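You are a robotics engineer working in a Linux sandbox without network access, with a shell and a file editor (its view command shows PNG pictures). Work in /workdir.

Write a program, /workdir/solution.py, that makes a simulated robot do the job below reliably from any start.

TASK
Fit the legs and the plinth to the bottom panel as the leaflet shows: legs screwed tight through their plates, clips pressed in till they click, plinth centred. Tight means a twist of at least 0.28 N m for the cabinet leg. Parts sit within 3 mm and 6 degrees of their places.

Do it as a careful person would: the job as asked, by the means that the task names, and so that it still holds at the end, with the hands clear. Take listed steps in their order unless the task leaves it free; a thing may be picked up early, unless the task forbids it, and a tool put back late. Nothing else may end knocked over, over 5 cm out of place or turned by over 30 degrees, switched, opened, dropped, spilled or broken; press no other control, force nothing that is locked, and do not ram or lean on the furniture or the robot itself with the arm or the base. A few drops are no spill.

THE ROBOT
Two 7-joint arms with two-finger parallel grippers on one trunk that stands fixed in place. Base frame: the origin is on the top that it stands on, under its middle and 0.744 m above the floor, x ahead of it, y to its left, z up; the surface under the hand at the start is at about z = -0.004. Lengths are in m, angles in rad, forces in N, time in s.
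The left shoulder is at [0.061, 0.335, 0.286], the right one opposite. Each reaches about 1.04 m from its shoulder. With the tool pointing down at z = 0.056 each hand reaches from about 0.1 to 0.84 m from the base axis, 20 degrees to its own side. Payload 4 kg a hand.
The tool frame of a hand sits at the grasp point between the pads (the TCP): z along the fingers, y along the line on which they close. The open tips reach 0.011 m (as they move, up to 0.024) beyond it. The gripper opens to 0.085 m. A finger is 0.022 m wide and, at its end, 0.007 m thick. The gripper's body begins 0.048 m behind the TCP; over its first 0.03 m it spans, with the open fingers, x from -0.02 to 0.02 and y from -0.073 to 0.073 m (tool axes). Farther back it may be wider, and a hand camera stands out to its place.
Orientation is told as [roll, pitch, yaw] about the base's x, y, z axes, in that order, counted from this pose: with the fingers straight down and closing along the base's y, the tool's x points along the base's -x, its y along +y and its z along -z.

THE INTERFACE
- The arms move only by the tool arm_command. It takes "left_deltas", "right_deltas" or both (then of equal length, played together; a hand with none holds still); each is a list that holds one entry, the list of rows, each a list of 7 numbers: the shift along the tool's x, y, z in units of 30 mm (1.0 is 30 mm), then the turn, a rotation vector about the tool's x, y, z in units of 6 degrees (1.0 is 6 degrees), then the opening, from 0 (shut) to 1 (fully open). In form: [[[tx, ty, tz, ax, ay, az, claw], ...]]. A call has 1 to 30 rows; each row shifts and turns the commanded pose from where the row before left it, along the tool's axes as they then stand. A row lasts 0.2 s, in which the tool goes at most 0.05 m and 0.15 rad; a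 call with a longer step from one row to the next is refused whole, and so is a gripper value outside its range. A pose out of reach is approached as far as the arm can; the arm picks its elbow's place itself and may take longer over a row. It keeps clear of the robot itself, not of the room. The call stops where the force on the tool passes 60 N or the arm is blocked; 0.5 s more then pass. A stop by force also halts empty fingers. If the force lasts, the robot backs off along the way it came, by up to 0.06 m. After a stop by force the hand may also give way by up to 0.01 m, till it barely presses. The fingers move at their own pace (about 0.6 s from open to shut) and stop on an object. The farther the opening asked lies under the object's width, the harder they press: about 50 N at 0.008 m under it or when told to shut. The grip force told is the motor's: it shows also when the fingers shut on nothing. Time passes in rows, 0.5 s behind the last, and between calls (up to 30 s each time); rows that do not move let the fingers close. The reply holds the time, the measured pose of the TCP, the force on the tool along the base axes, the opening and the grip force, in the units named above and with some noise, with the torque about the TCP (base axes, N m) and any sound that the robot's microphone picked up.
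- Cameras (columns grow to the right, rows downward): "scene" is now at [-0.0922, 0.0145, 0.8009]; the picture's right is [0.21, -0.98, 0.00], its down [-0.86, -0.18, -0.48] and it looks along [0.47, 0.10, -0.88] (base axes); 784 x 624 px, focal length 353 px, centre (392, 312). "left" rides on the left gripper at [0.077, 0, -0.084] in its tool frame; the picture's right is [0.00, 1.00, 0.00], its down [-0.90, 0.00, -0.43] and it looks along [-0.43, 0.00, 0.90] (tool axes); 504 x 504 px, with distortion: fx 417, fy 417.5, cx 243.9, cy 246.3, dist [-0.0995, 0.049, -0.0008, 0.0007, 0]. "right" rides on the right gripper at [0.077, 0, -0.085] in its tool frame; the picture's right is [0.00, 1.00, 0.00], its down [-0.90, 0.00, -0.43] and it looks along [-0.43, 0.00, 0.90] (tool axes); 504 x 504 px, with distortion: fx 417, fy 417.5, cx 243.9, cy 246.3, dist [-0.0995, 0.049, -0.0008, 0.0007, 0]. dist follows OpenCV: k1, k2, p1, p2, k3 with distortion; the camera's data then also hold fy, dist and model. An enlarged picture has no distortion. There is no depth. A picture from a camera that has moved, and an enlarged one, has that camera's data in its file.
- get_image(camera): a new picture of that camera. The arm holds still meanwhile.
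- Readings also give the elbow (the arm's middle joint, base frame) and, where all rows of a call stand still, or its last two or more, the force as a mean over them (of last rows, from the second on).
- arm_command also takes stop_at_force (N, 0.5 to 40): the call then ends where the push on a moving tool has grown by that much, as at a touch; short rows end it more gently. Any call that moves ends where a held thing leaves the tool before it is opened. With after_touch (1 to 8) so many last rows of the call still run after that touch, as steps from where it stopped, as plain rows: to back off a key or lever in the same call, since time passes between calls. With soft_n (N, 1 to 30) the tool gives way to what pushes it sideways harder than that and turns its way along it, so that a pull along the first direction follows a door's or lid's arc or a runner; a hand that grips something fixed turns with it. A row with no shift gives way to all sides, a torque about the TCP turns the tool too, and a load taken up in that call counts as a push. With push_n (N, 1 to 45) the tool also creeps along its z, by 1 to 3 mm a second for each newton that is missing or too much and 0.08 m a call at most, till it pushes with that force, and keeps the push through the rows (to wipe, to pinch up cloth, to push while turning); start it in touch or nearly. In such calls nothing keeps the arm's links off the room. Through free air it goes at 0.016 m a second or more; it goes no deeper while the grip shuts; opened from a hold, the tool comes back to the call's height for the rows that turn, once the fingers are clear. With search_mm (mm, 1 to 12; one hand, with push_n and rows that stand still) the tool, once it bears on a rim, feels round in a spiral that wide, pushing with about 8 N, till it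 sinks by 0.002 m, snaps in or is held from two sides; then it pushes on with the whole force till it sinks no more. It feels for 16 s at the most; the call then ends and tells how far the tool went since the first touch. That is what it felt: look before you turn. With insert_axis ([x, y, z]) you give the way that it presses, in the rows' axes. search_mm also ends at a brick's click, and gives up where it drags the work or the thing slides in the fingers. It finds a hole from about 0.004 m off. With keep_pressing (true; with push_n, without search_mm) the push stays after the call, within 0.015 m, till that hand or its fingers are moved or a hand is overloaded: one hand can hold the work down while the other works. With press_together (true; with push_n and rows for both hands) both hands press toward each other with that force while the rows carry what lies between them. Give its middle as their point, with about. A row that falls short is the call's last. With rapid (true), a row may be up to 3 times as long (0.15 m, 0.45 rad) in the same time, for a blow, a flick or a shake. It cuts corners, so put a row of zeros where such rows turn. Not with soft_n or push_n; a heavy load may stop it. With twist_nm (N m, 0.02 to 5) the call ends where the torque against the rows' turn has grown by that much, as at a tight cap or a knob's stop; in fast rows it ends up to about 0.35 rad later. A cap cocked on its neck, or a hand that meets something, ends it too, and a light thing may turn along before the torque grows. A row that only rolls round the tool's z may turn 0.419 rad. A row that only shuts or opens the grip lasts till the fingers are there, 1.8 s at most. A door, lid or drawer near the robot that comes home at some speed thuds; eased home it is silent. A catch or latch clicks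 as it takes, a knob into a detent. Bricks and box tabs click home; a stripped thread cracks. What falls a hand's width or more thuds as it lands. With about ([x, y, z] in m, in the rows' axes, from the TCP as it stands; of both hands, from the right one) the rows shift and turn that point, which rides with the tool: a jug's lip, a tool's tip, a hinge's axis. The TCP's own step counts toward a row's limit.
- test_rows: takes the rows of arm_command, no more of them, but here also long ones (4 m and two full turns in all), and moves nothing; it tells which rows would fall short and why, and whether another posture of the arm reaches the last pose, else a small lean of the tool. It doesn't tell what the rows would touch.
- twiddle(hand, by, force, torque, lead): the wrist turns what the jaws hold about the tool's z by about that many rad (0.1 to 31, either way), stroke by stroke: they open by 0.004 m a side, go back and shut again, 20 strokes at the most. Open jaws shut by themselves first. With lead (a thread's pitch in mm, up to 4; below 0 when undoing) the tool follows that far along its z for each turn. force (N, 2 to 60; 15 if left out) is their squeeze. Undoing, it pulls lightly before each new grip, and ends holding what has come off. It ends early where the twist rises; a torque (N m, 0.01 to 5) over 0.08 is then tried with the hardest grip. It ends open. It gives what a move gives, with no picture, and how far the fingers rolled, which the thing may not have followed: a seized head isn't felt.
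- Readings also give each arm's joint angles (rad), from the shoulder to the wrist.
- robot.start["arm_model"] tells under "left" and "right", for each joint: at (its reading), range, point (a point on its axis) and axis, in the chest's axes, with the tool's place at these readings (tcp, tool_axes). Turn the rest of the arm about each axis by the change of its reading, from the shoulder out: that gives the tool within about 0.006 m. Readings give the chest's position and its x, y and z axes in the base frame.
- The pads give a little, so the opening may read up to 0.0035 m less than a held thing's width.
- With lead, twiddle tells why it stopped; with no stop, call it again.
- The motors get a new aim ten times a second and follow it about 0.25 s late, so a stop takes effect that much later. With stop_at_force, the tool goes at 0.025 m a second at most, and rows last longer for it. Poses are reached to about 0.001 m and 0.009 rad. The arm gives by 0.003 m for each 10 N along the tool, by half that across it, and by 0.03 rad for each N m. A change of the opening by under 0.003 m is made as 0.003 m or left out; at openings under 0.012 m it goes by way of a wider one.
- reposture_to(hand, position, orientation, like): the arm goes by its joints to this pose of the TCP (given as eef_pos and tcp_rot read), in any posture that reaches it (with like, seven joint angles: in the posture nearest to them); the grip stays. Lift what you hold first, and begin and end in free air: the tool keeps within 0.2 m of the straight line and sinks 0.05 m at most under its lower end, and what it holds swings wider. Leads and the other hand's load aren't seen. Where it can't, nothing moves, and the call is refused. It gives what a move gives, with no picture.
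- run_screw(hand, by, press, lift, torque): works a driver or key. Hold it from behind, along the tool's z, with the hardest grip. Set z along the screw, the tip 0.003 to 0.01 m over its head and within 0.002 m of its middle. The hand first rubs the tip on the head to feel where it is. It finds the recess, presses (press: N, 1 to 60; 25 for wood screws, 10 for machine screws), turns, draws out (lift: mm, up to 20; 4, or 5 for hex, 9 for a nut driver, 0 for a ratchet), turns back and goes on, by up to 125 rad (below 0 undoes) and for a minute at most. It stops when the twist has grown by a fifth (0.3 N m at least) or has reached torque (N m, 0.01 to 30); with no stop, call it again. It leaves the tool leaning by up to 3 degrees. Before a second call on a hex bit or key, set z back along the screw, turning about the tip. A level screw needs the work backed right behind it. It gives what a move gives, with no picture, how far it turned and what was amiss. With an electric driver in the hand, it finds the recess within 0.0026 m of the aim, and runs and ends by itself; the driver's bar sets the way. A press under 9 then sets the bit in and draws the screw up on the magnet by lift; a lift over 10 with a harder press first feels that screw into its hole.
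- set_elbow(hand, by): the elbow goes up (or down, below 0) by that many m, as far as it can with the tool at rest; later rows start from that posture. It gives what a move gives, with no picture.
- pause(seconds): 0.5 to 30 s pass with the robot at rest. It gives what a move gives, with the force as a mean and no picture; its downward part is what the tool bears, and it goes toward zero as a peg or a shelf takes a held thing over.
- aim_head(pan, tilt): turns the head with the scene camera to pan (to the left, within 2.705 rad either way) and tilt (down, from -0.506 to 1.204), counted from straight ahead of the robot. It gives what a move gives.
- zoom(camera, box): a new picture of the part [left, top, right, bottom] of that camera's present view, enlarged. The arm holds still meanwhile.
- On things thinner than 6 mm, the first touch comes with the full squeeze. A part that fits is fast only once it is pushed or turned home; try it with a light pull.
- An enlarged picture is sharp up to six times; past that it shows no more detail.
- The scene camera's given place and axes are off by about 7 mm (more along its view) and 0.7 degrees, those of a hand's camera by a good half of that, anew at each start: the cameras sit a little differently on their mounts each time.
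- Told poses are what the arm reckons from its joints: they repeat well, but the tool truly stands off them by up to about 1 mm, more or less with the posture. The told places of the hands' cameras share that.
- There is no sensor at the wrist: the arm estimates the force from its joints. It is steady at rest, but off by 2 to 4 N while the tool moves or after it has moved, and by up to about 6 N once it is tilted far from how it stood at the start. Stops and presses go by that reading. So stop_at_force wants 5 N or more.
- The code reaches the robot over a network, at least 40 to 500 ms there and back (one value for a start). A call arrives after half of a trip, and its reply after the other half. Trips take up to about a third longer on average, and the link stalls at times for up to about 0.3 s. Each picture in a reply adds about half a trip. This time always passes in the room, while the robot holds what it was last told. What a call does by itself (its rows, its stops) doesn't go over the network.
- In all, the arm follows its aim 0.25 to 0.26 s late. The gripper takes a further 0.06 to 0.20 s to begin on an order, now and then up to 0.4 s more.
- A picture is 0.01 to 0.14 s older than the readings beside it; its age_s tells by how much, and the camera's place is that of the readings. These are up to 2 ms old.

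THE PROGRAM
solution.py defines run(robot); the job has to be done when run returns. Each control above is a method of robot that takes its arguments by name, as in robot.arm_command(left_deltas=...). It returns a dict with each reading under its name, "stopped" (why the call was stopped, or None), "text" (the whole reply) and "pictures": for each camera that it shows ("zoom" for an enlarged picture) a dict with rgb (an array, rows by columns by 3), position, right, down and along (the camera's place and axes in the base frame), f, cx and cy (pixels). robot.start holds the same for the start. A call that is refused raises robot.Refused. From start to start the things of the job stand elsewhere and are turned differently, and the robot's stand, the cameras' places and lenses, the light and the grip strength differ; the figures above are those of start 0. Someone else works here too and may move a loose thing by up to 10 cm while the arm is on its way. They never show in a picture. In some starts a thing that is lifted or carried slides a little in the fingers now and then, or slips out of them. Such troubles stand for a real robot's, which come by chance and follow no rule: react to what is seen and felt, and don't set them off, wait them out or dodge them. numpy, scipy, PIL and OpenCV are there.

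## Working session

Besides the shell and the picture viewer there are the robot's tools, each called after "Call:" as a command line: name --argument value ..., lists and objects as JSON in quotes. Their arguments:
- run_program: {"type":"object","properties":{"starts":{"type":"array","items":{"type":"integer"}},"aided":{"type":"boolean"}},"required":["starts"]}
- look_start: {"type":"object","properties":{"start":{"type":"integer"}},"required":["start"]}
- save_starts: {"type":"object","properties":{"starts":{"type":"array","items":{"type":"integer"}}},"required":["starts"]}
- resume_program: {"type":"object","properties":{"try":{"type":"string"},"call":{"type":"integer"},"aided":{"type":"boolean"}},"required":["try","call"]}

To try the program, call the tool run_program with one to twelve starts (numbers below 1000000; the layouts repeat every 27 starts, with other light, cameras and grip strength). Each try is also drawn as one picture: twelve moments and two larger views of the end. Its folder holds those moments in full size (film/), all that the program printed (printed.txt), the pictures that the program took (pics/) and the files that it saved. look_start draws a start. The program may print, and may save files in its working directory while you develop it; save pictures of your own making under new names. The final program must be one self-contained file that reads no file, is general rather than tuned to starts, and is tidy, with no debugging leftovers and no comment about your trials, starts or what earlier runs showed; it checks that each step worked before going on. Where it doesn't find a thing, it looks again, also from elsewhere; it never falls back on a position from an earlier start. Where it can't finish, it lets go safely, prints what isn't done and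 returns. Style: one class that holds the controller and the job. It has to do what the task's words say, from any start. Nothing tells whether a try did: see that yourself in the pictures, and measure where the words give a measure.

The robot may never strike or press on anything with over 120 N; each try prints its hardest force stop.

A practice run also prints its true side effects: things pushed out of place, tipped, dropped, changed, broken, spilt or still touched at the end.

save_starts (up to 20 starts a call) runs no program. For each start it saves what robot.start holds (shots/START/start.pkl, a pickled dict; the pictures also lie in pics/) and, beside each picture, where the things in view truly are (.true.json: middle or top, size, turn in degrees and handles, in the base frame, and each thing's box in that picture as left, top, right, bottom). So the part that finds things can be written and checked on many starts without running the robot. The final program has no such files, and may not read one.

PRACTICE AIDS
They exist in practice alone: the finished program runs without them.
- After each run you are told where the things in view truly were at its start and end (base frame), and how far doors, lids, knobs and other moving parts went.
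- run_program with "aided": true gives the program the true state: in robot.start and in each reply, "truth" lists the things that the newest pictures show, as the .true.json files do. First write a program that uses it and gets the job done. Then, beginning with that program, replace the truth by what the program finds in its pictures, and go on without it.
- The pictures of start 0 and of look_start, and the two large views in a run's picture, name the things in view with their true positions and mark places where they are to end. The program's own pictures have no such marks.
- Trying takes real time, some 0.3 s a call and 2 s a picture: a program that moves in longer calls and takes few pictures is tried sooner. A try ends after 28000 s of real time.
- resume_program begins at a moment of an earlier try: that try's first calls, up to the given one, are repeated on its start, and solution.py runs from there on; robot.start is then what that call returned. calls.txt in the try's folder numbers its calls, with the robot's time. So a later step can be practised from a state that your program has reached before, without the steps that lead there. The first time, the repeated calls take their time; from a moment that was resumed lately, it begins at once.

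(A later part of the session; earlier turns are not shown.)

```bash
cd /workdir && cat src/d_room.py src/e_arm.py src/g_grasps.py
```

```text
# ---------------------------------------------------------------- the room

BENCH_DEPTH = 0.8
TALLEST = 0.28
LEAFLET_SLOPE = 1.9
CELL = 0.0025
MAP_CORNER = np.array([-0.5, -1.25])
MAP_SIZE = (680, 1000)
LEVELS = np.array([6, 10, 14, 16, 19, 22, 25, 28, 32, 36, 40, 44, 52, 64, 82, 92, 104, 125, 155, 195, 240, 280]) * 1e-3


def cell_of(points):
    index = np.floor((points[..., :2] - MAP_CORNER) / CELL).astype(int).clip(0, np.subtract(MAP_SIZE, 1))
    return index[..., 0], index[..., 1]


def cells_round(low, high):
    """The slices of the height map that cover a box, and the middles of their cells."""
    (i0, j0), (i1, j1) = cell_of(low), cell_of(high)
    return np.s_[i0:i1 + 1, j0:j1 + 1], (np.moveaxis(np.mgrid[i0:i1 + 1, j0:j1 + 1], 0, -1) + 0.5) * CELL + MAP_CORNER


def stamp(heights, shape, pose):
    """Raise the height map to the top of a shape."""
    for corners, planes in zip(shape.pieces, shape.solids):
        corners, planes = apply(pose, corners), planes @ inverse(pose)
        box, middles = cells_round(corners.min(0), corners.max(0))
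        rate = np.where(np.abs(planes[:, 2]) < 1e-6, 1e-6, planes[:, 2])
        at = -(middles @ planes[:, :2].T + planes[:, 3]) / rate
        top, bottom = at[..., rate > 0].min(-1), at[..., rate < 0].max(-1)
        heights[box] = np.maximum(heights[box], np.where(top >= bottom, top, 0))


def distance_field(heights):
    """For each cell and level, how far (mm) it is to the nearest thing that stands so high."""
    limits = (LEVELS + np.r_[0.003, LEVELS[:-1]]) / 2
    slices = [cv2.convertScaleAbs(cv2.distanceTransform((heights < limit).astype(np.uint8), cv2.DIST_L2, 5).clip(0, 100),
                                  alpha=CELL * 1e3) for limit in limits]
    return cv2.merge(slices)


def field_gap(field, balls):
    """The gap between each ball, its height counted from the bench, and the things in the height map."""
    aside = (field[cell_of(balls)].astype(np.float32) * 1e-3 - CELL / 2).clip(0)
    above = (balls[..., 2:3] - LEVELS).astype(np.float32).clip(0)
    return np.sqrt((aside ** 2 + above ** 2).min(-1)) - balls[..., 3]


def find_bench(views):
    """The bench is a reddish strip: the way toward the wall, and how far along it its two edges lie."""
    cell = 0.006
    xs, ys = np.meshgrid(np.arange(-0.6, 1.3, cell), np.arange(-1.3, 1.3, cell), indexing="ij")
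    ground = np.stack([xs, ys, 0 * xs], -1)
    slope, count = np.zeros(xs.shape + (2,)), np.zeros(xs.shape)
    for view in views:
        pixels = project(view, ground)
        seen = cv2.erode(in_sight(view, pixels).astype(np.uint8), np.ones((7, 7))) > 0
        warmth = cv2.GaussianBlur(sample(cv2.GaussianBlur(view.colour, (0, 0), 1), pixels) @ [0, 1, 0.25], (0, 0), 1)
        slope += np.stack(np.gradient(warmth), -1) * seen[..., None]
        count += seen
    slope /= np.maximum(count, 1)[..., None]
    strong = length(slope) > 0.006
    spots, rising, weight = ground[strong], unit(slope[strong]), np.minimum(length(slope[strong]) / 0.02, 1)
    marks = np.arange(-0.5, 1.0, cell)
    options = []
    for angle in np.radians(np.arange(-80, 80, 0.5)):
        way = np.array([np.cos(angle), np.sin(angle), 0])
        agree = rising @ way[:2]
        votes = np.histogram(spots @ way, marks, weights=weight * np.sign(agree) * (np.abs(agree) > 0.95))[0]
        votes = np.convolve(votes, [1, 2, 3, 2, 1], "same")
        middle = marks[:-1] + cell / 2
        depth = middle[None] - middle[:, None]
        score = np.sqrt(votes.clip(0))[:, None] + np.sqrt((-votes).clip(0))[None]
        score *= (np.abs(depth - BENCH_DEPTH) < 0.035) & (middle[:, None] < 0.05)
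        front, back = np.unravel_index(score.argmax(), score.shape)
        options.append((score.max(), angle, middle[front], middle[back]))
    _, angle, front, back = max(options)
    return SimpleNamespace(way=turn(Z, angle)[:3, 0], along=turn(Z, angle)[:3, 1], front=front, back=back)


def smooth_costs(costs, image):
    """Semi-global matching: each pixel's costs, plus those of the cheapest ways to it along its row and column."""
    total = np.zeros_like(costs)
    for order, step in itertools.product(((0, 1, 2), (1, 0, 2)), (1, -1)):
        lines, sums, shades = (array.transpose(order)[::step] for array in (costs, total, image))
        jumps = (30 + 330 * np.exp(-length(np.diff(shades, axis=0)) / 0.05)).astype(np.int16)[..., None]
        way = lines[0].copy()
        for line, result, jump in zip(lines[1:], sums[1:], jumps):
            way -= way.min(1, keepdims=True)
            near = cv2.erode(way, np.ones((1, 3), np.uint8))
            way = line + np.minimum(np.minimum(way, near + 14), jump)
            result += way
    return total


def stereo_heights(views, levels):
    """For each pixel of the first view, at half size: the level where the views agree best, and if that is sure."""
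    def warp(view, height):
        lens = np.array([[view.f, 0, view.centre[0] - 0.5], [0, view.f, view.centre[1] - 0.5], [0, 0, 2]])
        return lens @ (inverse(view.pose) @ shift(height * Z))[:3, [0, 1, 3]]

    def features(view):
        small = scaled(cv2.GaussianBlur(view.colour, (0, 0), 1.0), 0.5)
        slopes = [cv2.Sobel(small[..., 0], cv2.CV_32F, k, 1 - k, scale=0.25) for k in (1, 0)]
        blind = cv2.dilate(view.blind, np.ones((5, 5)))[::2, ::2] > 0
        layers = [12 * slope / (np.abs(slope) + 0.025) + 40 * slope for slope in slopes] + [90 * small[..., 1], 50 * small[..., 2]]
        return small, np.where(blind[..., None], np.float32(1e4), cv2.merge(layers))

    (image, first), *others = map(features, views)
    costs, shared = [], []
    for height in levels:
        back = np.linalg.inv(warp(views[0], height))
        apart = np.array([cv2.transform(cv2.absdiff(first, cv2.warpPerspective(
            layers, warp(view, height) @ back, first.shape[1::-1], flags=cv2.INTER_LINEAR | cv2.WARP_INVERSE_MAP,
            borderValue=(1e4,) * 4)), np.ones((1, 4))) for view, (_, layers) in zip(views[1:], others)])
        valid = (apart < 500) & (first[..., 0] < 500)
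        apart = np.where(valid, np.minimum(apart, 36), np.float32(9))
        costs.append(cv2.blur(apart.min(0) + apart.mean(0), (3, 3)).astype(np.int16))
        shared.append(valid.any(0))
    costs = np.stack(costs, -1)
    best = cv2.medianBlur(smooth_costs(costs, image).argmin(2).astype(np.uint8), 3)
    rows, columns = np.indices(best.shape)
    sure = np.array(shared)[best, rows, columns] & shared[0] & (cv2.blur(costs[rows, columns, best], (5, 5)) < 36)
    rough = cv2.morphologyEx(image[..., 0], cv2.MORPH_GRADIENT, np.ones((3, 3))) > 0.12
    rough = cv2.dilate((rough & sure).astype(np.uint8), np.ones((7, 7))) > 0
    sure &= cv2.filterSpeckles(np.where(sure, best.astype(np.int16), -9), -9, 40, 2)[0] >= 0
    return levels[best], sure, rough


def scan_points(views, bench):
    """The points of the surfaces that three views from near one another show."""
    eye = place_of(views[0].pose)[2]
    levels = eye - 1 / np.arange(1 / (eye + 0.022), 1 / max(eye - TALLEST, 0.45 * eye), 0.012 / eye)
    heights, sure, rough = stereo_heights(views, levels)
    pixels = np.moveaxis(np.indices(heights.shape)[::-1], 0, -1) * 2 + 0.5
    depth = back_project(views[0], pixels, 0) @ bench.way
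    sure &= (depth > bench.front + 0.01) & (rough | (depth < bench.back - 0.03))
    return back_project(views[0], pixels, heights)[sure]


def height_map(points, bench, things):
    """How high each cell is filled by other than the known things; a wide unseen area counts as high."""
    heights = np.full(MAP_SIZE, -1, np.float32)
    np.maximum.at(heights, cell_of(points), np.where(points[:, 2] > 0.024, points[:, 2], 0))
    away, nearest = distance_transform_edt(heights < 0, CELL, return_indices=True)
    heights = cv2.medianBlur(heights[tuple(nearest)], 5)
    modelled = np.zeros_like(heights)
    for thing in things:
        stamp(modelled, SHAPES[thing.kind], shift(0.03 * Z) @ thing.pose)
    heights[heights < cv2.dilate(modelled, np.ones((21, 21)))] = 0
    middles = cells_round(-9 * (X + Y), 9 * (X + Y))[1]
    depth, along = middles @ bench.way[:2], middles @ bench.along[:2]
    _, labels, sizes, _ = cv2.connectedComponentsWithStats((heights > 0).astype(np.uint8))
    heights[sizes[labels, cv2.CC_STAT_AREA] * CELL ** 2 < 0.004] = 0
    for label in np.unique(labels[(np.abs(heights - 0.09) < 0.02) & (depth > bench.back - 0.22)]):
        # A leaflet leans on toward the wall, also where its top was out of sight.
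        face = (labels == label) & (heights > 0.04) & (heights < 0.12)
        foot = np.median((depth - heights / LEAFLET_SLOPE)[face & (depth < np.percentile(depth[face], 10) + 0.07)])
        first, last = np.percentile(along[face], (0.5, 99.5))
        wedge = (along > first - 0.01) & (along < last + 0.01)
        heights = np.maximum(heights, wedge * (depth - foot + 0.008) * LEAFLET_SLOPE)
    return (np.maximum(heights, 3 * (away - 0.07)).clip(0, TALLEST) * (depth > bench.front)).astype(np.float32)


# ---------------------------------------------------------------- the arms

FULL_OPENING = 0.085
FINGER_TIPS = [0, 2, 24, 26]


def other_hand(hand):
    return HANDS[hand == "left"]


def make_arm(model, chest):
    """The arm's joint axes and tool pose with all joints at zero, where it stands straight up."""
    pose, points, axes = chest, [], []
    for at, point, axis in zip(model["at"], np.array(model["point"]), unit(np.array(model["axis"]))):
        points.append(place_of(pose, point))
        axes.append(pose[:3, :3] @ axis)
        pose = pose @ shift(point) @ turn(axis, -at) @ shift(-point)
    tool = shift(model["tcp"])
    tool[:3, :3] = Rotation.from_matrix(np.transpose(model["tool_axes"])).as_matrix()
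    low, high = np.transpose(model["range"])
    return SimpleNamespace(points=np.array(points), axes=np.array(axes), tool=pose @ tool, low=low, high=high,
                           sense=np.sign(np.sum(axes, 1)))


def forward(arm, angles):
    """For postures (n, 7): the joints' places (n, 7, 3) and the tool's poses (n, 4, 4)."""
    pose, places = np.tile(np.eye(4), (len(angles), 1, 1)), []
    for point, axis, angle in zip(arm.points, arm.axes, np.transpose(angles)):
        places.append(place_of(pose, point))
        pose = pose @ (shift(point) @ turn(axis, angle) @ shift(-point))
    return np.stack(places, 1), pose @ arm.tool


def solve_posture(arm, poses, swing):
    """Postures for tool poses (n, 4, 4), the elbow swung aside from its top by swing; and their room to the limits."""
    shoulder, elbow, wrist = arm.points[[1, 3, 5], 2]
    upper, fore = elbow - shoulder, wrist - elbow
    span = place_of(poses, (0, 0, wrist - arm.tool[2, 3])) - [*arm.points[0, :2], shoulder]
    far, way = length(span), unit(span)
    bend = np.arccos(((far ** 2 - upper ** 2 - fore ** 2) / (2 * upper * fore)).clip(-1, 1))
    rise = np.arctan2(fore * np.sin(bend), upper + fore * np.cos(bend))[:, None]
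    top = unit(Z - way * way[:, 2:])
    swing = np.broadcast_to(swing, far.shape)[:, None]
    up = np.cos(rise) * way + np.sin(rise) * (np.cos(swing) * top + np.sin(swing) * np.cross(way, top))
    out = span - upper * up
    lean = np.where(((out - up * (out * up).sum(1, keepdims=True))[:, :2] * up[:, :2]).sum(1) >= 0, 1, -1)
    q1, q2 = heading(up * lean[:, None]), lean * np.arccos(up[:, 2].clip(-1, 1))
    frame = (turn(Z, q1) @ turn(Y, q2))[:, :3, :3]
    q3 = heading(np.einsum("nji,nj->ni", frame, out))
    frame = frame @ (turn(Z, q3) @ turn(Y, bend))[:, :3, :3]
    rest = np.swapaxes(frame, 1, 2) @ poses[:, :3, :3] @ arm.tool[:3, :3].T
    flip = np.where(np.abs(heading(rest[:, :, 2])) < 2.0, 1, -1)
    q5, q6 = heading(rest[:, :, 2] * flip[:, None]), flip * np.arccos(rest[:, 2, 2].clip(-1, 1))
    q7 = np.arctan2(flip * rest[:, 2, 1], -flip * rest[:, 2, 0])
    angles = np.stack([q1, q2, q3, bend, q5, q6, q7], 1) * arm.sense
    return angles, np.minimum(np.minimum(angles - arm.low, arm.high - angles).min(1), bend - 0.2)


def hand_balls(opening):
    """Balls (x, y, z, radius) in the tool's frame that fill the fingers, the gripper, its cameras and the wrist."""
    y, z = opening * 500, finger_reach(opening) * 1e3
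    half = [(x, y + 3.3, z - back, 4) for x, back in ((-6, 4), (0, 4), (6, 4), (-7.3, 9), (7.3, 9), (-7.3, 15),
                                                      (7.3, 15), (-7.3, 23), (7.3, 23), (-7.3, 32), (7.3, 32))]
    half += [(0, y + 7, z - 19, 7.5), (0, y + 8, z - 29, 9)]
    half += [(x, y + 11, z - 46, 13) for x in (-7, 7)] + [(x, y / 2 + 12, z / 2 - 57, 14) for x in (-7, 7)]
    half += [(0, y + 20, z - 53, 11), (0, 0.6 * y + 40, z / 2 - 57, 12), (0, 0.3 * y + 53, -76, 16), (0, 42, -88, 20)]
    half += [(0, 20, -75, 26), (81, 10, -92, 27), (58, 25, -168, 28)]
    middle = [(0, 0, -105, 39), (0, 0, -135, 42), (45, 0, -120, 25), (0, 0, -170, 48), (0, 0, -215, 48),
              (0, 0, -260, 52), (0, 0, -310, 62)]
    return np.vstack([half, np.multiply(half, [1, -1, 1, 1]), middle]) * 1e-3


def carried_balls(balls, poses):
    centres = apply(poses, balls[:, :3])
    return np.concatenate([centres, np.broadcast_to(balls[:, 3:], centres.shape[:-1] + (1,))], -1)


def link_balls(places):
    """Balls (n, m, 4) that fill the upper arm and the forearm."""
    balls = []
    for a, b, parts in ((1, 3, ((0.2, 62), (0.4, 52), (0.6, 52), (0.8, 62), (1, 75))),
                        (3, 5, ((0.2, 62), (0.4, 52), (0.6, 48), (0.8, 52)))):
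        for share, radius in parts:
            balls.append(np.c_[places[:, a] + share * (places[:, b] - places[:, a]), np.full(len(places), radius * 1e-3)])
    return np.stack(balls, 1)


def column_balls(arm, above=0.0):
    """Balls that fill the column on which the arm stands, and so much room above it."""
    x, y, top = *arm.points[0, :2], arm.points[1, 2]
    return np.array([(x, y, z, 0.052) for z in np.arange(0, top - 0.05, 0.03)]
                    + [(x, y, top + z, 0.072) for z in np.arange(0, above + 0.01, 0.05)])


MAST_BALLS = np.vstack([np.linspace((-0.015, 0, 0.12, 0.035), (-0.19, 0, 0.75, 0.06), 20),
                        [(0, 0, 0.015, 0.055), (0.035, 0, 0.07, 0.04), (-0.04, 0, 0.08, 0.05), (-0.1, 0, 0.8, 0.15)]])


def ball_gap(balls, others):
    """The least gap between each set of balls (n, m, 4) and the other balls (k, 4)."""
    flat = balls.reshape(-1, 4)
    square = (flat[:, :3] ** 2).sum(1)[:, None] - 2 * flat[:, :3] @ others[:, :3].T + (others[:, :3] ** 2).sum(1)
    return ((np.sqrt(square.clip(0)) - others[:, 3]).min(1) - flat[:, 3]).reshape(balls.shape[:2]).min(1)


# ---------------------------------------------------------------- grasps and seats

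def make_grasps(rows):
    """Grasps from rows of: the point gripped (mm), the jaws' turn, the tilt about them, width, cost, fit for fitting."""
    points, jaws, tilt, width, cost, final = map(np.array, zip(*rows))
    back = (0.009 - finger_reach(width * 1e-3))[:, None] * Z
    poses = shift(points * 1e-3) @ turn(np.radians(jaws)) @ turn(Y, np.radians(tilt)) @ FINGERS_DOWN @ shift(back)
    return SimpleNamespace(pose=poses, width=width * 1e-3, cost=cost, final=final)


# A positive tilt leans the hand so that its camera is on top.
GRASPS = {
    "plate": make_grasps(
        [((0, 0, 13.3 + 4 * np.cos(np.radians(tilt)) + 6 * abs(np.sin(np.radians(tilt)))), bearing * Z, tilt, 34,
          abs(tilt - 10) / 60 + 0.8 * max(np.cos(np.radians(bearing)) + 0.3, 0), -30 <= tilt <= 60)
         for bearing in range(0, 360, 15) for tilt in (-80, -30, -15, 0, 15, 30, 45, 60, 80)]
        + [((0, 0, 3), bearing * Z, tilt, 48, 1.5, False)
           for bearing in (-40, 0, 40, 140, 180, 220) for tilt in range(90, 271, 30)]),
    "leg": make_grasps(
        [((0, 0, 57), 0 * Z, tilt, 41.4, abs(tilt + 35) / 100, -50 <= tilt <= -10) for tilt in range(-130, 131, 10)]
        + [((0, 0, 22), 0 * Z, tilt, 30, 1.5, False) for tilt in (-120, -90, -60, 60, 90, 120, 140)]
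        + [((0, 0, -14), 0 * Z, tilt, 7.8, 2.5, False) for tilt in (-120, -90, 90, 120, 140)]),
    "clip": make_grasps(
        [(place_of(turn(Z, np.radians(bearing)) @ turn(Y, np.radians(tilt)), out * Z) + 12 * Z, bearing * Z, tilt, width,
          out / 10 + 0.5 * (tilt < 0), -45 <= tilt <= 65)
         for bearing, width in ((90, 34), (0, 19)) for tilt in range(-180, 180, 10) for out in (3, 6.5, 10)]),
    "plinth": make_grasps(
        [((x, 0, 60), 0 * Z, tilt, 10, abs(x) / 60 + abs(tilt) / 40, True)
         for x in (-60, -30, 0, 30, 60) for tilt in (-30, -15, 0, 15, 30, 45)]
        + [((x, -5.5, 38), 90 * X, tilt, 76, 1 + abs(x) / 60, False) for x in (-30, 0, 30) for tilt in (0, 20)]),
}
TWISTS = make_grasps([((0, 0, 52), 0 * Z, tilt, 41.4, abs(tilt) / 12, True) for tilt in (0, -10, 10, -20, 20, 30)])
PRESSES = make_grasps([((0, 0, 34.5 + abs(tilt) / 6), bearing * Z, tilt, 0, abs(bearing - 90) / 60 + abs(tilt) / 8, True)
                       for bearing in (45, 70, 90, 110, 135) for tilt in (0, -8, 8, -16, 16, 24)])
SAME_WAYS = {"plate": turn(Z, [0]), "leg": turn(Z, np.arange(24) * np.pi / 12),
             "clip": turn(Z, [0, np.pi]), "plinth": turn(Z, [0, np.pi])}
SEATS = {"plate": shift(SOCKETS) @ turn(Z, np.pi * (SOCKETS[:, 0] < 0)), "leg": shift(SOCKETS + 0.02 * Z),
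         "clip": shift(CLIP_SEATS), "plinth": shift([CLIP_SEATS.mean(0) + 0.004 * Z])}
# How far a part goes into its seat, and how far it still stands out before it is made fast.
DEPTH = {"plate": 0.008, "leg": 0.032, "clip": 0.007, "plinth": 0.02}
PROUD = {"plate": 0.0, "leg": 0.004, "clip": 0.001, "plinth": 0.0}
# The offsets from its seat at which a part is tried, one after the other.
AROUND = shift(lathe([(0.0015, 0), (0.003, 0)], sides=6))
MISSES = {"plate": [*turn(Z, [0, 0, 0.05, -0.05]), *AROUND[:6]], "leg": [*turn(Z, [0, 0]), *AROUND],
          "clip": [*turn(Z, [0, 0]), *AROUND], "plinth": shift(np.outer([0, 1, -1, 2, -2, 3, -3, 4, -4], 0.0007 * Y))}


def lifted(tools, height):
    """The tool poses, raised along the way up between the jaws."""
    jaws = tools[..., :3, 1]
    return shift(height * unit(Z - jaws * jaws[..., 2:])) @ tools


def rolled_level(pose):
    """A leg's pose, turned about its own axis till its y is level."""
    return pose @ turn(Z, np.arctan2(pose[2, 1], pose[2, 0]))


def gripping_balls(width, play):
    """The hand's balls, with the fingers both open by the play and shut on that width."""
    return np.vstack([hand_balls(min(width + 2 * play, FULL_OPENING)), hand_balls(width)[FINGER_TIPS]])


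def passing_costs(kind, tool, width):
    """While one hand holds a part (tool: its pose on the part), the cost of the other's grasps, each way round."""
    grasps = GRASPS[kind]
    takers = SAME_WAYS[kind][:, None] @ grasps.pose
    facing, gap = takers[..., :3, 2] @ tool[:3, 2], np.zeros(takers.shape[:2])
    giver = carried_balls(gripping_balls(width, 0.007), tool)
    for width in np.unique(grasps.width):
        some = (facing < 0.35) & (grasps.width == width)
        if some.any():
            gap[some] = ball_gap(carried_balls(gripping_balls(width, 0.007), takers[some]), giver)
    return np.where(gap > 0.003, 250 * (0.007 - gap).clip(0), np.inf) + 0.5 * np.abs(facing + 0.2) + 4.5


@functools.cache
def passing_table(kind):
    """The cost of a hand-over from each grasp to each other."""
    return np.array([passing_costs(kind, *grasp).min(0) for grasp in zip(GRASPS[kind].pose, GRASPS[kind].width)])
```

```bash
cd /workdir && cat src/f_find.py
```

```text
# ---------------------------------------------------------------- finding things

LEVEL = ((0.02, 0.02, 0.02), (1e-4, 1e-4, 0.4))
SLIDING = ((0.004, 0.004, 1e-5), (1e-4, 1e-4, 0.04))
NEARLY = ((0.002, 0.002, 0.002), (0.04, 0.04, 0.04))
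SHOVES = shift(grid(0.0041, 0.0041, 0, step=0.004))
SLIPS = np.vstack([shift(grid(0.0061, 0, 0.0061, step=0.003)), turn(Y, [-0.5, -0.3, -0.12, 0.12, 0.3, 0.5])])
SLIDES = np.vstack(shift(grid(0.0101, 0, 0.0101, step=0.005))[:, None] @ turn(Y, [-0.25, 0, 0.25]))
RESTING = {
    "plate": [turn(X, 0), turn(X, 0.44), turn(X, -0.44), turn(Y, -0.44)],
    "leg": [turn(Y, 1.45), turn(Y, 1.75), turn(Y, 0), turn(Y, np.pi)],
    "clip": [turn(X, np.pi / 2), turn(Y, np.pi / 2), turn(X, np.pi), turn(X, 0), turn(X, 1.9), turn(X, 0.8)],
}


def make_thing(kind, pose, merit=1.0, share=1.0):
    """A thing on the bench. Once it is put in, seat is its pose in the panel's frame; once it holds, it is fast."""
    return SimpleNamespace(kind=kind, pose=pose, share=share, merit=merit, seat=None, fast=False, tries=0, turned=0.0, pressed=0)


def slack_in(frame, shifts, turns):
    """The slack for fitting a pose, from how far it may shift and turn along the axes that it is given in."""
    axes = np.kron(np.eye(2), frame[:3, :3])
    return axes.T @ np.diag(np.r_[shifts, turns] ** -2.0) @ axes


def middle_of(shape):
    return (shape.corners.min(0) + shape.corners.max(0)) / 2


def middle(thing):
    return place_of(thing.pose, middle_of(SHAPES[thing.kind]))


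def seen_share(view, shape, pose):
    return in_sight(view, project(view, apply(pose, shape.skin))).mean()


def find_board(kind, lying, views, points, bench, top, taken):
    """A box that lies on the bench, by the outline of its upper face in the views and the points at its height."""
    shape, cell = SHAPES[kind], 0.003
    corners = apply(lying, shape.corners)
    half, height = np.ptp(corners, axis=0)[:2] / 2, top + np.ptp(corners[:, 2])
    frame = (shift(points.mean(0) @ bench.along * bench.along + (bench.back - BENCH_DEPTH / 2) * bench.way + height * Z)
             @ turn(Z, heading(bench.way)) @ shift([-140 * cell, -270 * cell, 0]))
    spots = apply(frame, np.moveaxis(np.mgrid[:280, :540, :1], 0, -1)[:, :, 0] * cell)
    evidence, count = 0, 0.3
    for view in views:
        pixels = project(view, spots)
        seen = cv2.erode(in_sight(view, pixels).astype(np.float32), np.ones((5, 5)))
        evidence += seen * edge_maps(sample(cv2.GaussianBlur(view.colour, (0, 0), 1), pixels))
        count += seen
    local = apply(inverse(frame), points)
    filled = np.histogramdd(local, (np.arange(281) * cell, np.arange(541) * cell, (-0.016, 0.016, 0.035, 0.1)))[0]
    filled = cv2.blur((filled > 0).astype(np.float32), (13, 13))
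    evidence *= np.where(filled[..., 0] > 0.06, 1, 0.6) * (filled[..., 2] < 0.2) / count
    for thing in taken:
        local = apply(inverse(thing.pose), spots)[..., :2]
        evidence[:, (np.abs(local) < SHAPES[thing.kind].corners.max(0)[:2] + 0.005).all(-1)] = 0
    evidence = np.pad(evidence, ((0, 0), (66, 66), (66, 66)))
    rim = np.array([[(s, t), (1, 0)] if first else [(t, s), (0, 1)]
                    for first in (0, 1) for s in (-1, 1) for t in np.linspace(-0.95, 0.95, int(half[first] / 0.01) + 3)])
    best, yaws = np.zeros(spots.shape[:2]), np.zeros(spots.shape[:2])
    for yaw in np.arange(150) * np.pi / 150:
        axes = turn(Z, yaw)[:2, :2].T
        offsets = (rim[:, 0] * half @ axes / cell).round().astype(int) + 66
        score = sum(evidence[layer, i:i + best.shape[0], j:j + best.shape[1]]
                    for (i, j), layer in zip(offsets, direction_layers((rim[:, 1] @ axes)[:, ::-1]))) / len(rim)
        yaws, best = np.where(score > best, yaw, yaws), np.maximum(score, best)
    peak = np.unravel_index(best.argmax(), best.shape)
    upper = (corners.min(0) + corners.max(0)) / 2 + np.ptp(corners[:, 2]) / 2 * Z
    pose = shift(spots[peak]) @ turn(Z, yaws[peak] + heading(bench.way)) @ shift(-upper) @ lying
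    useful = sorted(views, key=lambda view: -seen_share(view, shape, pose))[:8]
    return make_thing(kind, fit_pose(shape, pose, useful, (6, 4, 3, 3), slack_in(pose, *LEVEL))[0], best.max())


def face_panel(pose, views):
    """The panel's pose, turned half round if the clips' holes are on its other side."""
    holes = np.array(PANEL_HOLES)[-4:, :3] * 1e-3
    poses, depth = pose @ turn(Z, [0, np.pi]), 0
    for view in views:
        dips = cv2.dilate(cv2.morphologyEx(view.colour[..., 0], cv2.MORPH_BLACKHAT, np.ones((9, 9))), np.ones((5, 5)))
        pixels = project(view, apply(poses, holes))
        depth += (sample(dips, pixels).clip(0, 0.3) * in_sight(view, pixels)).sum(1)
    return poses[depth.argmax()]


def colour_maps(view):
    """How well each pixel suits a dark, a red and a metal surface, against the bench's own colour."""
    bright, red, yellow = cv2.split(cv2.GaussianBlur(view.colour, (0, 0), 1.0))
    warm = (red + yellow > 0.35) & (view.blind == 0)
    bench = np.median(view.colour[warm][::7], axis=0) if warm.mean() > 0.03 else np.array([4.8, 0.35, 0.35])
    plain = ((0.62 - (red + yellow) / (bench[1] + bench[2])) / 0.25).clip(0, 1) * (red + yellow > -0.45)
    dark = ((bench[0] + 0.35 - bright) / 0.4).clip(0, 1)
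    ruddy = ((red - 0.6 * yellow - max(bench[1] - 0.6 * bench[2], 0.08) - 0.12) / 0.15).clip(0, 1)
    return np.array([plain * dark, ruddy, plain], np.float32)


def rate_part(shape, pose, views):
    """How well the pictures' colours suit a part in that pose, and cease to at its outline."""
    rates = []
    for view in views:
        eye = place_of(inverse(pose) @ view.pose)
        index = np.flatnonzero(((eye - shape.skin) * shape.outward).sum(1) > 0)
        index = index[~crossed(shape.solids, shape.skin[index], eye)]
        pixels = project(view, apply(pose, shape.skin[index]))
        index, pixels = index[in_sight(view, pixels)], pixels[in_sight(view, pixels)].round().astype(int)
        if len(index) > 20:
            inner = silhouette(view, shape, pose, 0.002)
            outer = silhouette(view, shape, pose, 0.007) & ~inner & (view.blind == 0)
            beyond = view.suits[shape.colour.min()][outer]
            rates.append(view.suits[shape.colour[index], pixels[:, 1], pixels[:, 0]].mean() - beyond.sum() / (len(beyond) + 1))
    return np.mean(rates) if rates else 0.0


def silhouette(view, shape, pose, margin):
    mask = np.zeros(view.blind.shape, np.uint8)
    width = int(2 * margin * view.f / length(place_of(pose) - place_of(view.pose))) + 1
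    for corners in shape.pieces:
        hull = cv2.convexHull(project(view, apply(pose, corners)).clip(-9999, 9999).round().astype(np.int32))
        cv2.fillConvexPoly(mask, hull, 1)
        cv2.polylines(mask, [hull], True, 1, min(width, 200))
    return mask > 0


def guess_poses(kind, view, spot, top):
    """The poses of a part at rest near the spot that suit one picture best, with their scores."""
    shape, reach, side = SHAPES[kind], 18, 75
    zoom = length(spot - place_of(view.pose)) / view.f / (0.0011 if kind == "clip" else 0.0019)
    centre = project(view, spot)
    pixels = centre + np.moveaxis(np.mgrid[-side:side + 1, -side:side + 1][::-1], 0, -1) / zoom
    blind = ~in_sight(view, pixels)
    maps = np.concatenate([edge_maps(sample(cv2.GaussianBlur(view.colour, (0, 0), 0.4 / zoom), pixels)),
                           [sample(suits, pixels) for suits in view.suits]])
    maps[:, blind] = 0.3
    windows = np.lib.stride_tricks.sliding_window_view(maps, (2 * reach + 1,) * 2, (1, 2))
    guesses = []
    for lying in RESTING[kind]:
        round_about = kind == "leg" and abs(lying[2, 2]) > 0.9
        found = []
        for yaw in np.linspace(0, 2 * np.pi, 1 if round_about else 40 if kind == "leg" else 24, endpoint=False):
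            pose = turn(Z, yaw) @ lying @ shift(-shape.skin.mean(0))
            height = top + 0.003 - apply(pose, shape.corners)[:, 2].min()
            placed = shift(back_project(view, centre, height)) @ pose
            eye = place_of(inverse(placed) @ view.pose)
            edges = visible_edges(shape, eye)[::2]
            skin = np.flatnonzero((unit(eye - shape.skin) * shape.outward).sum(1) > 0.3)[:50]
            at = project(view, apply(placed, np.vstack([shape.edge[edges], shape.skin[skin]])))
            along = project(view, apply(placed, shape.edge[edges] + shape.along[edges])) - at[:len(edges)]
            layers = np.r_[direction_layers(along[:, ::-1] * [1, -1]), 8 + shape.colour[skin]]
            column, row = (((at - centre) * zoom).round().astype(int) + side - reach).clip(0, 2 * (side - reach)).T
            weights = np.r_[np.full(len(edges), 1 / len(edges)), np.full(len(skin), 0.6 / len(skin))]
            scores = np.tensordot(weights.astype(np.float32), windows[layers, row, column], 1)
            offset = np.array(np.unravel_index(scores.argmax(), scores.shape))[::-1] - reach
            found.append((scores.max(), shift(back_project(view, centre + offset / zoom, height)) @ pose))
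        peaks = [found[k] for k in range(len(found)) if found[k][0] >= max(found[k - 1][0], found[(k + 1) % len(found)][0])]
        usual = 0.1 if lying is RESTING[kind][0] else 0
        guesses += [(score + usual, pose) for score, pose in sorted(peaks, key=lambda guess: -guess[0])[:2]]
    return sorted(guesses, key=lambda guess: -guess[0])


def settle_depth(shape, pose, views):
    """Slide a guess along the first view's line of sight to where the other views see the part."""
    sight = unit(place_of(views[0].pose) - place_of(pose))
    shifts = np.arange(-0.012, 0.05, 0.003)[:, None] * sight
    scores = -0.5 * length(shifts)
    for view in views[1:]:
        index, _, normals, _ = drawn_edges(shape, pose, view)
        if len(index) > 20:
            scores += score_shifts(view.edges, view.zoom, view, apply(pose, shape.edge[index]), direction_layers(normals), shifts)
    return shift(shifts[scores.argmax()]) @ pose


def fit_part(kind, pose, views, rough=4.0):
    shape = SHAPES[kind]
    pose, share = fit_pose(shape, pose, views, np.geomspace(rough, 0.8, 6))
    seen = min(1, 0.3 + np.mean([seen_share(view, shape, pose) for view in views]))
    return make_thing(kind, pose, (share + 0.5 * rate_part(shape, pose, views)) * seen, share)


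def refit(kind, pose, nudges, views, slack):
    """The best fit to close views, starting from the pose under each of the nudges; and its share of the edges."""
    def fit(guess, spans=(3, 2, 1.5, 1.5)):
        return fit_pose(SHAPES[kind], guess, views, spans, slack_in(guess, *slack))

    pose, share = fit(pose)
    for _ in range(3):
        best = max(map(fit, nudges @ pose), key=lambda found: found[1] - 3 * length(place_of(found[0] - pose)))
        if best[1] < share + 0.02:
            break
        pose, share = best
    return fit(pose, (1, 0.7, 0.6, 0.6))[0], share


def polish(part, views):
    """Fit the part again from poses round the one found, for as long as that gives a better fit."""
    for _ in range(3):
        pivot, sight = middle(part), unit(middle(part) - place_of(views[0].pose))
        nudges = [*turn(np.vstack([np.eye(3), -np.eye(3)]), np.full(6, 0.2)), shift(0.008 * sight), shift(-0.008 * sight)]
        best = max((fit_part(part.kind, shift(pivot) @ nudge @ shift(-pivot) @ part.pose, views, 3) for nudge in nudges),
                   key=lambda other: other.merit)
        if best.merit < part.merit + 0.015:
            break
        part = best
    return part


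def prepared(view):
    """The view with the maps that the search for parts needs."""
    zoom = min(1.0, place_of(view.pose)[2] / view.f / 0.0012)
    return SimpleNamespace(**vars(view), zoom=zoom, suits=colour_maps(view), edges=edge_maps(scaled(view.colour, zoom)))


def part_near(kinds, spot, views, top, tries):
    guesses = sorted([(*guess, kind) for kind in kinds for guess in guess_poses(kind, views[0], spot, top)[:tries - 1]],
                     key=lambda guess: -guess[0])
    return max((fit_part(kind, settle_depth(SHAPES[kind], pose, views), views) for _, pose, kind in guesses[:tries]),
               key=lambda part: part.merit)


def find_parts(views, known, barred, top):
    """The small parts in a scan that are not yet known, but for where the height map barred hides the bench."""
    view, found = views[0], []
    pixels = np.moveaxis(np.indices(view.blind.shape)[::-1], 0, -1)[::4, ::4]
    hidden = sum(barred[cell_of(back_project(view, pixels, top + z))] > z for z in np.arange(0, 0.2, 0.03))
    free = (view.blind == 0) & (cv2.resize(hidden.astype(np.uint8), view.size) == 0)
    plain = view.suits[METAL]
    for thing in known:
        covered = silhouette(view, SHAPES[thing.kind], thing.pose, 0.005)
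        if thing.kind == "panel" or "holder" in thing.kind:
            plain = np.where(covered, view.suits[DARK], plain)
        elif thing.kind != "rest":
            free &= ~covered
    scale = view.f / (place_of(view.pose)[2] - top)
    for suits, kinds, width in ((view.suits[RED], ("clip",), 0.02), (plain, ("plate", "leg"), 0.034)):
        left = suits * free
        for _ in range(9):
            blobs = cv2.GaussianBlur(left, (0, 0), 0.35 * width * scale, borderType=cv2.BORDER_CONSTANT)
            _, most, _, pixel = cv2.minMaxLoc(blobs)
            if most < 0.33:
                break
            part = part_near(kinds, back_project(view, pixel, top + 0.02), views, top, 4)
            cv2.circle(left, pixel, int(0.7 * width * scale), 0, -1)
            if part.share > 0.3 and part.merit > 0.4:
                left[silhouette(view, SHAPES[part.kind], part.pose, 0.004)] = 0
                found.append(part)
    return found
```

```bash
cd /workdir && cat src/m_robot.py
```

```text
# ---------------------------------------------------------------- the robot and its job

HOVER = 0.075
PANEL_SHARE = 0.4
HELD_SHARE = 0.35
THREAD_TURN = 19.0
TIGHT = 0.48
FULL_PUSH = 50
STEREO_STEPS = np.array([(0, 0, 0), (0.12, -0.07, 0), (-0.07, -0.12, 0)])
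SWINGS = np.array([0, 0.3, -0.3, 0.65, -0.65])
FOLDS = [(-0.15, 0, 1.75, 0, 1.4), (0.15, 0, 1.2, 0, 1.7), (0.12, 0, 0.5, 0, 1.0), (0.45, 0, 0.7, 0, 1.7)]


class PlinthBaseJob:
    """Drives the two arms through the leaflet's steps. A step that goes wrong raises RuntimeError."""

    def __init__(self, robot):
        self.robot = robot
        self.state = dict(robot.start)
        chest = shift(self.state["chest position"])
        self.arm = {hand: make_arm(self.state["arm_model"][hand], chest) for hand in HANDS}
        self.opening = dict.fromkeys(HANDS, FULL_OPENING)
        self.held = dict.fromkeys(HANDS)
        self.first = {camera: make_view(picture) for camera, picture in self.state["pictures"].items()}
        self.told_mount = {hand: inverse(self.tool(hand)) @ self.first[hand].pose for hand in HANDS}
        self.mount = dict(self.told_mount)
        self.bench = None
        self.top = 0.0
        self.heights = np.full(MAP_SIZE, TALLEST, np.float32)
        self.things = []
        self.panel = None
        self.mirages = []
        self.clicks = 0
        self.mishaps = 0
        self.reviewed = set()
        self.random = np.random.default_rng(0)
        self.field = distance_field(self.heights)

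    # ------------------------------------------------------------ readings and plain moves

    def call(self, name, **arguments):
        try:
            reply = getattr(self.robot, name)(**arguments)
        except self.robot.Refused as refusal:
            raise RuntimeError(f"{name} was refused: {refusal}") from None
        self.state.update(reply)
        self.clicks += any(word in str(reply.get("heard")) for word in ("snap", "click"))
        return reply

    def tool(self, hand):
        pose = shift(self.state[hand + "_eef_pos"])
        pose[:3, :3] = Rotation.from_euler("xyz", self.state[hand + "_tcp_rot"]).as_matrix()
        return pose @ FINGERS_DOWN

    def posture(self, hand):
        return np.array(self.state[hand + "_joint angles"])

    def gap(self, hand):
        return self.state[hand + "_opening"]

    def force(self, hand):
        return np.array(self.state[hand + "_force"])

    def follow(self, hand, poses, **options):
        """Take the tool through the poses, one in each row; returns why it was stopped, if so."""
        claw = min(self.opening[hand] / FULL_OPENING, 1.0)
        rows = [[*map(float, place_of(step) / 0.03), *map(float, turn_of(step) / np.radians(6)), float(claw)]
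                for step in inverse(np.array([self.tool(hand), *poses[:-1]])) @ poses]
        for first in range(0, len(rows), 30):
            reply = self.call("arm_command", **{hand + "_deltas": [rows[first:first + 30]]}, **options)
            if reply["stopped"]:
                return reply["stopped"]
        return None

    def line(self, hand, goal, pace=0.04, **options):
        """Go straight to a tool pose, by at most pace a row."""
        start = self.tool(hand)
        change = inverse(start) @ goal
        count = int(max(length(place_of(change)) / pace, length(turn_of(change)) / 0.13)) + 1
        share = np.linspace(0, 1, count + 1)[1:]
        return self.follow(hand, start @ shift(share[:, None] * place_of(change)) @ turn(turn_of(change), share), **options)

    def glide(self, hand, goal, pace=0.04):
        """A straight move through free air."""
        stopped = self.line(hand, goal, pace)
        if stopped:
            raise RuntimeError(stopped)

    def grip(self, hand, opening):
        self.opening[hand] = min(opening, FULL_OPENING)
        self.follow(hand, [self.tool(hand)])

    # ------------------------------------------------------------ keeping clear

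    def map_obstacles(self, without=None):
        heights = self.heights.copy()
        for part in self.things:
            if part is not without:
                stamp(heights, SHAPES[part.kind], shift(-self.top * Z) @ part.pose)
        self.field = distance_field(heights)

    def moving_balls(self, hand, postures, balls):
        places, tools = forward(self.arm[hand], postures)
        return np.concatenate([link_balls(places), carried_balls(balls, tools)], 1)

    def body_balls(self, hand):
        return self.moving_balls(hand, self.posture(hand)[None], self.load_balls(hand))[0]

    def load_balls(self, hand):
        """Balls in the tool's frame for the hand as it is now, with what it holds."""
        balls, held = hand_balls(self.gap(hand)), self.held[hand]
        if held is None:
            return balls
        shape = SHAPES[held.kind]
        skin = apply(held.pose, shape.edge[::4] if held.kind == "plinth" else shape.skin[:60])
        return np.vstack([balls, np.c_[skin, np.full(len(skin), 0.0101 if held.kind == "plinth" else 0.005)]])

    def room_gap(self, balls):
        """For each set of balls (n, m, 4) the least gap to the wall, the mast and the things on the bench."""
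        things = field_gap(self.field, balls - [0, 0, self.top, 0])
        wall = self.bench.back - 0.015 - balls[..., :3] @ self.bench.way - balls[..., 3]
        over = balls[..., 2] - self.top - balls[..., 3]
        over = np.where(balls[..., 3] < 0.0045, (over - 0.001) * 10, over)
        return np.minimum(np.minimum(np.minimum(things, wall), over).min(1), ball_gap(balls, MAST_BALLS))

    def hand_gap(self, balls, poses):
        columns = np.vstack([column_balls(arm) for arm in self.arm.values()])
        batches = (carried_balls(balls, poses[first:first + 500]) for first in range(0, len(poses), 500))
        return np.concatenate([np.minimum(self.room_gap(batch), ball_gap(batch, columns)) for batch in batches])

    def arm_gap(self, hand, postures, balls=None):
        """The least gap that the arm keeps in each posture; with balls, also the hand, and to the other arm."""
        other = other_hand(hand)
        places, tools = forward(self.arm[hand], postures)
        links = link_balls(places)
        wrist = np.c_[places[:, 5], np.full(len(places), 0.095)][:, None]
        gap = np.minimum(self.room_gap(links[:, 1:]),
                         ball_gap(np.concatenate([links, wrist], 1), column_balls(self.arm[other], 0.4)))
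        if balls is None:
            return gap
        if self.held[hand]:
            gap = np.minimum(gap, (place_of(tools) @ self.bench.way - self.bench.front) / 4)
        moving = np.concatenate([links, carried_balls(balls, tools)], 1)
        return np.minimum(np.minimum(gap, self.hand_gap(balls, tools)), ball_gap(moving, self.body_balls(other)) - 0.02)

    def best_posture(self, hand, paths):
        """For tool paths (n, k, 4, 4): the posture to begin each in, and its cost (infinite where there is none)."""
        count, stops = paths.shape[:2]
        poses = np.broadcast_to(paths[:, None], (count, len(SWINGS), stops, 4, 4)).reshape(-1, 4, 4)
        angles, room = solve_posture(self.arm[hand], poses, np.tile(np.repeat(SWINGS, stops), count))
        angles, room = angles.reshape(-1, stops, 7), room.reshape(-1, stops).min(1)
        fine = (room > 0.03) & (np.abs(np.diff(angles, axis=1)).max((1, 2), initial=0) < 1.0)
        cost = np.full(len(angles), np.inf)
        if fine.any():
            gap = self.arm_gap(hand, angles[fine].reshape(-1, 7)).reshape(-1, stops).min(1)
            straight_wrist = (0.35 - np.abs(angles[fine, :, 5]).min(1)).clip(0)
            cost[fine] = (np.where(gap > 0.012, 40 * (0.045 - gap).clip(0), np.inf) + 6 * (0.25 - room[fine]).clip(0)
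                          + 3 * straight_wrist)
        cost = cost.reshape(count, -1) + np.abs(SWINGS) + self.doubt(len(SWINGS))
        best = cost.argmin(1)
        return angles.reshape(count, -1, stops, 7)[np.arange(count), best, 0], cost.min(1) + self.doubt(count) + self.doubt()

    def doubt(self, count=None):
        """Chance costs that grow with the mishaps in a row, so that another way gets its turn."""
        return 0.7 * min(self.mishaps, 4) * self.random.uniform(size=count)

    def effort(self, hand, postures):
        return 0.15 * np.abs(postures - self.posture(hand)).max(-1)

    def route(self, hand, goal):
        """Postures that lead to the goal by clear, straight joint moves; none if there is no way."""
        arm, start, balls = self.arm[hand], self.posture(hand), self.load_balls(hand)
        random, nodes = self.random, [start, goal]
        for end in (start, goal):
            for height in (0.06, 0.14, 0.25, 0.36):
                raised = shift(height * Z) @ forward(arm, end[None])[1]
                options = solve_posture(arm, np.repeat(raised, len(SWINGS), 0), SWINGS)[0]
                nodes.append(options[length(options - end).argmin()])
        for share in random.uniform(0, 1, 120):
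            node = start + (goal - start) * (share + random.normal(0, 0.25, 7)).clip(0, 1)
            nodes.append(node + random.normal([0, -0.4, 0, 0, 0, 0, 0], [0.3, 0.3, 0.1, 0.35, 0.3, 0.4, 0.1]))
        nodes = np.array(nodes).clip(arm.low + 0.01, arm.high - 0.01)
        gaps = self.arm_gap(hand, nodes, balls)
        if gaps[1] < 0:
            return []
        keep = (gaps > 0.03) | (np.arange(len(nodes)) < 2)
        nodes, gaps = nodes[keep], gaps[keep]
        apart = np.abs(nodes[:, None] - nodes[None])
        costs, cleared = apart.max(2) + 0.1 * apart.sum(2) + 0.4, set()
        for _ in range(400):
            before = dijkstra(costs, indices=0, return_predecessors=True)[1]
            if before[1] < 0:
                break
            chain = [1]
            while chain[0] != 0:
                chain.insert(0, before[chain[0]])
            for a, b in zip(chain, chain[1:]):
                if (a, b) not in cleared:
                    way = np.linspace(nodes[a], nodes[b], int(apart[a, b].max() / 0.04) + 3)
                    gone = np.linspace(0, apart[a, b].max(), len(way))
                    wanted = np.minimum(gaps[a] + 0.04 * gone, gaps[b] + 0.04 * gone[::-1]).clip(None, 0.024) - 0.004
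                    if (self.arm_gap(hand, way, balls) < wanted).any():
                        costs[a, b] = costs[b, a] = np.inf
                        break
                    cleared.add((a, b))
            else:
                return list(nodes[chain[1:]])
        return []

    def swing_to(self, hand, goal):
        """A straight joint move, in halves where the tool would stray far from a straight line or it is refused."""
        start = self.posture(hand)
        poses = forward(self.arm[hand], np.linspace(start, goal, 21))[1]
        path = place_of(poses)
        stray = length(path - np.linspace(path[0], path[-1], 21)).max()
        if stray < 0.16 and path[:, 2].min() > path[[0, -1], 2].min() - 0.035:
            angles = Rotation.from_matrix((poses[-1] @ FINGERS_DOWN)[:3, :3]).as_euler("xyz")
            try:
                stopped = self.call("reposture_to", hand=hand, position=path[-1].tolist(), orientation=angles.tolist(),
                                    like=goal.tolist())["stopped"]
            except RuntimeError:
                if np.abs(goal - start).max() < 0.5:
                    raise
            else:
                if stopped:
                    raise RuntimeError(stopped)
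                return
        self.swing_to(hand, (start + goal) / 2)
        self.swing_to(hand, goal)

    def travel(self, hand, goal):
        nodes = self.route(hand, goal)
        for node in nodes:
            self.swing_to(hand, node)
        return bool(nodes)

    def make_room(self, hand, wanted):
        """Fold the arm away from the balls, with as little travel as will do."""
        arm, now = self.arm[hand], self.posture(hand)
        options = np.array([[bearing, *fold, 0] for bearing in np.arange(-2.8, 2.9, 0.2) for fold in FOLDS]) * arm.sense
        options[:, 6] = now[6].clip(-2.5, 2.5)
        balls = self.load_balls(hand)
        options = np.vstack([now, options[self.arm_gap(hand, options, balls) > 0.035]])
        apart = ball_gap(self.moving_balls(hand, options, balls[balls[:, 3] > 0.01]), wanted[wanted[:, 3] > 0.01])
        cost = np.abs(options - now).max(1) + 12 * (0.2 - apart).clip(0) + 4 * (apart < 0.05)
        for goal in options[np.argsort(cost)[:6]]:
            if np.abs(goal - now).max() < 0.1 or self.travel(hand, goal):
                return

    def go(self, hand, goal):
        """Bring the arm to a posture; the other one gives way first if it stands anywhere near."""
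        moving = self.moving_balls(hand, np.linspace(self.posture(hand), goal, 12), self.load_balls(hand))
        gaps = ball_gap(moving, self.body_balls(other_hand(hand)))
        if gaps[3:].min() < 0.05 or gaps[-1] < 0.14:
            self.make_room(other_hand(hand), np.vstack(moving))
        if not self.travel(hand, goal):
            raise RuntimeError(f"no clear way for the {hand} arm")

    # ------------------------------------------------------------ looking

    def robot_balls(self, camera):
        """The balls of the robot that may hide something from a camera, but for those of its own hand."""
        balls = [MAST_BALLS[:-1] if camera == "scene" else MAST_BALLS]
        for hand in HANDS:
            links = link_balls(forward(self.arm[hand], self.posture(hand)[None])[0])[0]
            balls += [column_balls(self.arm[hand]), links if hand == camera else self.body_balls(hand)]
        return np.vstack(balls)

    def look(self, camera, points=None):
        """A picture, enlarged round the points if there are any, with what the robot hides marked blind."""
        size = self.first[camera].size
        low, high = np.zeros(2), size
        if points is not None:
            lens = SimpleNamespace(pose=self.tool(camera) @ self.mount[camera], f=0.98 * self.first[camera].f,
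                                   centre=self.first[camera].centre)
            pixels = project(lens, points).clip(0, size)
            side = min(max(np.ptp(pixels, axis=0).max() + 30, 110), size.min())
            low = ((pixels.min(0) + pixels.max(0) - side) / 2).clip(0, size - side)
            high = low + side
        picture = self.call("zoom", camera=camera, box=[int(v) for v in (*low, *high)])["pictures"]["zoom"]
        if camera == "scene":
            view = make_view(picture)
        else:
            view = make_view(picture, inverse(self.told_mount[camera]) @ self.mount[camera])
            view.tool = view.pose @ inverse(self.mount[camera])
            for corners in finger_blocks(self.gap(camera)):
                hide(view, apply(view.tool, corners))
        hide_balls(view, self.robot_balls(camera))
        return view

    def calibrate(self, hand):
        """Find how the hand's camera truly sits, from where it sees the finger pads."""
        self.grip(hand, 0.06)
        pads, tool = make_pads(self.gap(hand)), self.tool(hand)
        view = self.look(hand)
        view.blind[:] = 0
        index, _, normals, _ = drawn_edges(pads, view.tool, view)
        shifts = grid(0.012, 0.012, 0.016, step=0.0012) @ view.pose[:3, :3].T
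        scores = score_shifts(edge_maps(scaled(view.colour, 0.4)), 0.4, view, apply(view.tool, pads.edge[index]),
                              direction_layers(normals), shifts)
        slack = np.diag([0.004 ** -2] * 3 + [0.015 ** -2] * 3)
        fits = [fit_pose(pads, guess, [view], (2, 1.5, 1, 0.7, 0.7), slack)
                for guess in shift(shifts[np.argsort(-scores)[:8]]) @ view.tool]
        pose = max(fits, key=lambda fit: fit[1])[0]
        self.mount[hand] = inverse(pose) @ view.pose
        views = [self.look(hand, apply(tool, corners)) for corners in pads.pieces]
        for view in views:
            view.blind[:] = 0
        pose, share = fit_pose(pads, views[0].tool, views, (0.8, 0.6, 0.4, 0.3, 0.25, 0.25), slack)
        self.mount[hand] = inverse(pose) @ views[0].pose
        self.grip(hand, FULL_OPENING)
        return share

    def find_wall(self):
        views = []
        for pan in (-0.9, 0.0, 0.9):
            self.call("aim_head", pan=pan, tilt=1.15)
            views.append(self.look("scene"))
        self.bench = find_bench(views)

    def find_viewpoint(self, target, distance):
        """The hand and posture that put a camera most nearly over the target, with room to shift about."""
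        leans = [(0, 0)] + list(itertools.product((0.2, 0.4, 0.65), np.arange(8) * np.pi / 4))
        lean, bearing, roll = np.array([(*pair, r) for pair in leans for r in np.arange(12) * np.pi / 6]).T
        cameras = (shift(target) @ turn(Z, bearing) @ turn(Y, lean) @ turn(Z, roll - bearing) @ shift(distance * Z)
                   @ turn(X, np.pi - 0.08))
        sight = target + np.linspace(0.15, 1, 12)[:, None] * (place_of(cameras) - target)[:, None]
        sight = np.concatenate([sight, np.full(sight.shape[:2] + (1,), 0.02)], -1)
        fixed = np.vstack([MAST_BALLS] + [column_balls(arm) for arm in self.arm.values()])
        hidden = (np.minimum(field_gap(self.field, sight[:, 2:] - [0, 0, self.top, 0]).min(1), ball_gap(sight, fixed)) < 0)
        options = []
        for hand in HANDS:
            paths = cameras[:, None] @ shift(STEREO_STEPS * distance) @ inverse(self.mount[hand])
            gap = self.hand_gap(hand_balls(FULL_OPENING), paths.reshape(-1, 4, 4)).reshape(len(paths), -1).min(1)
            clear = np.flatnonzero(gap > 0.02)
            if len(clear):
                postures, cost = self.best_posture(hand, paths[clear])
                cost += 2 * lean[clear] + 5 * hidden[clear] + length(target - self.arm[hand].points[0])
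                cost += 1.7 * self.effort(hand, postures) + 3 * bool(self.held[hand])
                options.append((cost.min(), hand, postures[cost.argmin()]))
        cost, hand, posture = min(options, key=lambda option: option[0], default=(np.inf, None, None))
        if cost == np.inf:
            raise RuntimeError("no camera can be brought over that place")
        return hand, posture

    def scan(self, target, distance):
        hand, posture = self.find_viewpoint(target, distance)
        self.go(hand, posture)
        if self.opening[hand] < FULL_OPENING and self.held[hand] is None:
            self.grip(hand, FULL_OPENING)
        camera = self.tool(hand) @ self.mount[hand]
        views = [self.look(hand)]
        for step in STEREO_STEPS[1:] * distance:
            self.glide(hand, camera @ shift(step) @ inverse(self.mount[hand]))
            views.append(self.look(hand))
        return views

    def survey(self, centre, half, distance):
        """Scan the bench on either side of a point, each time where the most is still unseen."""
        spots = grid(half, 0.35, 0, step=0.025) @ [self.bench.along, self.bench.way, Z]
        spots += (centre @ self.bench.along) * self.bench.along + (self.bench.back - 0.385) * self.bench.way
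        nearness = np.exp(-(length(spots[:, None] - spots) / (0.4 * distance)) ** 4)
        unseen, target = np.ones(len(spots)), centre
        while (nearness @ unseen).max() > 80 * distance ** 2:
            target = spots[(nearness @ unseen * (1 - 0.3 * length(spots - target))).argmax()]
            unseen[length(spots - target) < 0.08] = 0
            nearness[length(spots - target) < 0.1] = 0
            try:
                views = self.scan(target + 0.03 * Z, distance)
            except RuntimeError:
                continue
            unseen[in_sight(views[0], project(views[0], spots), 12)] = 0
            yield views
```

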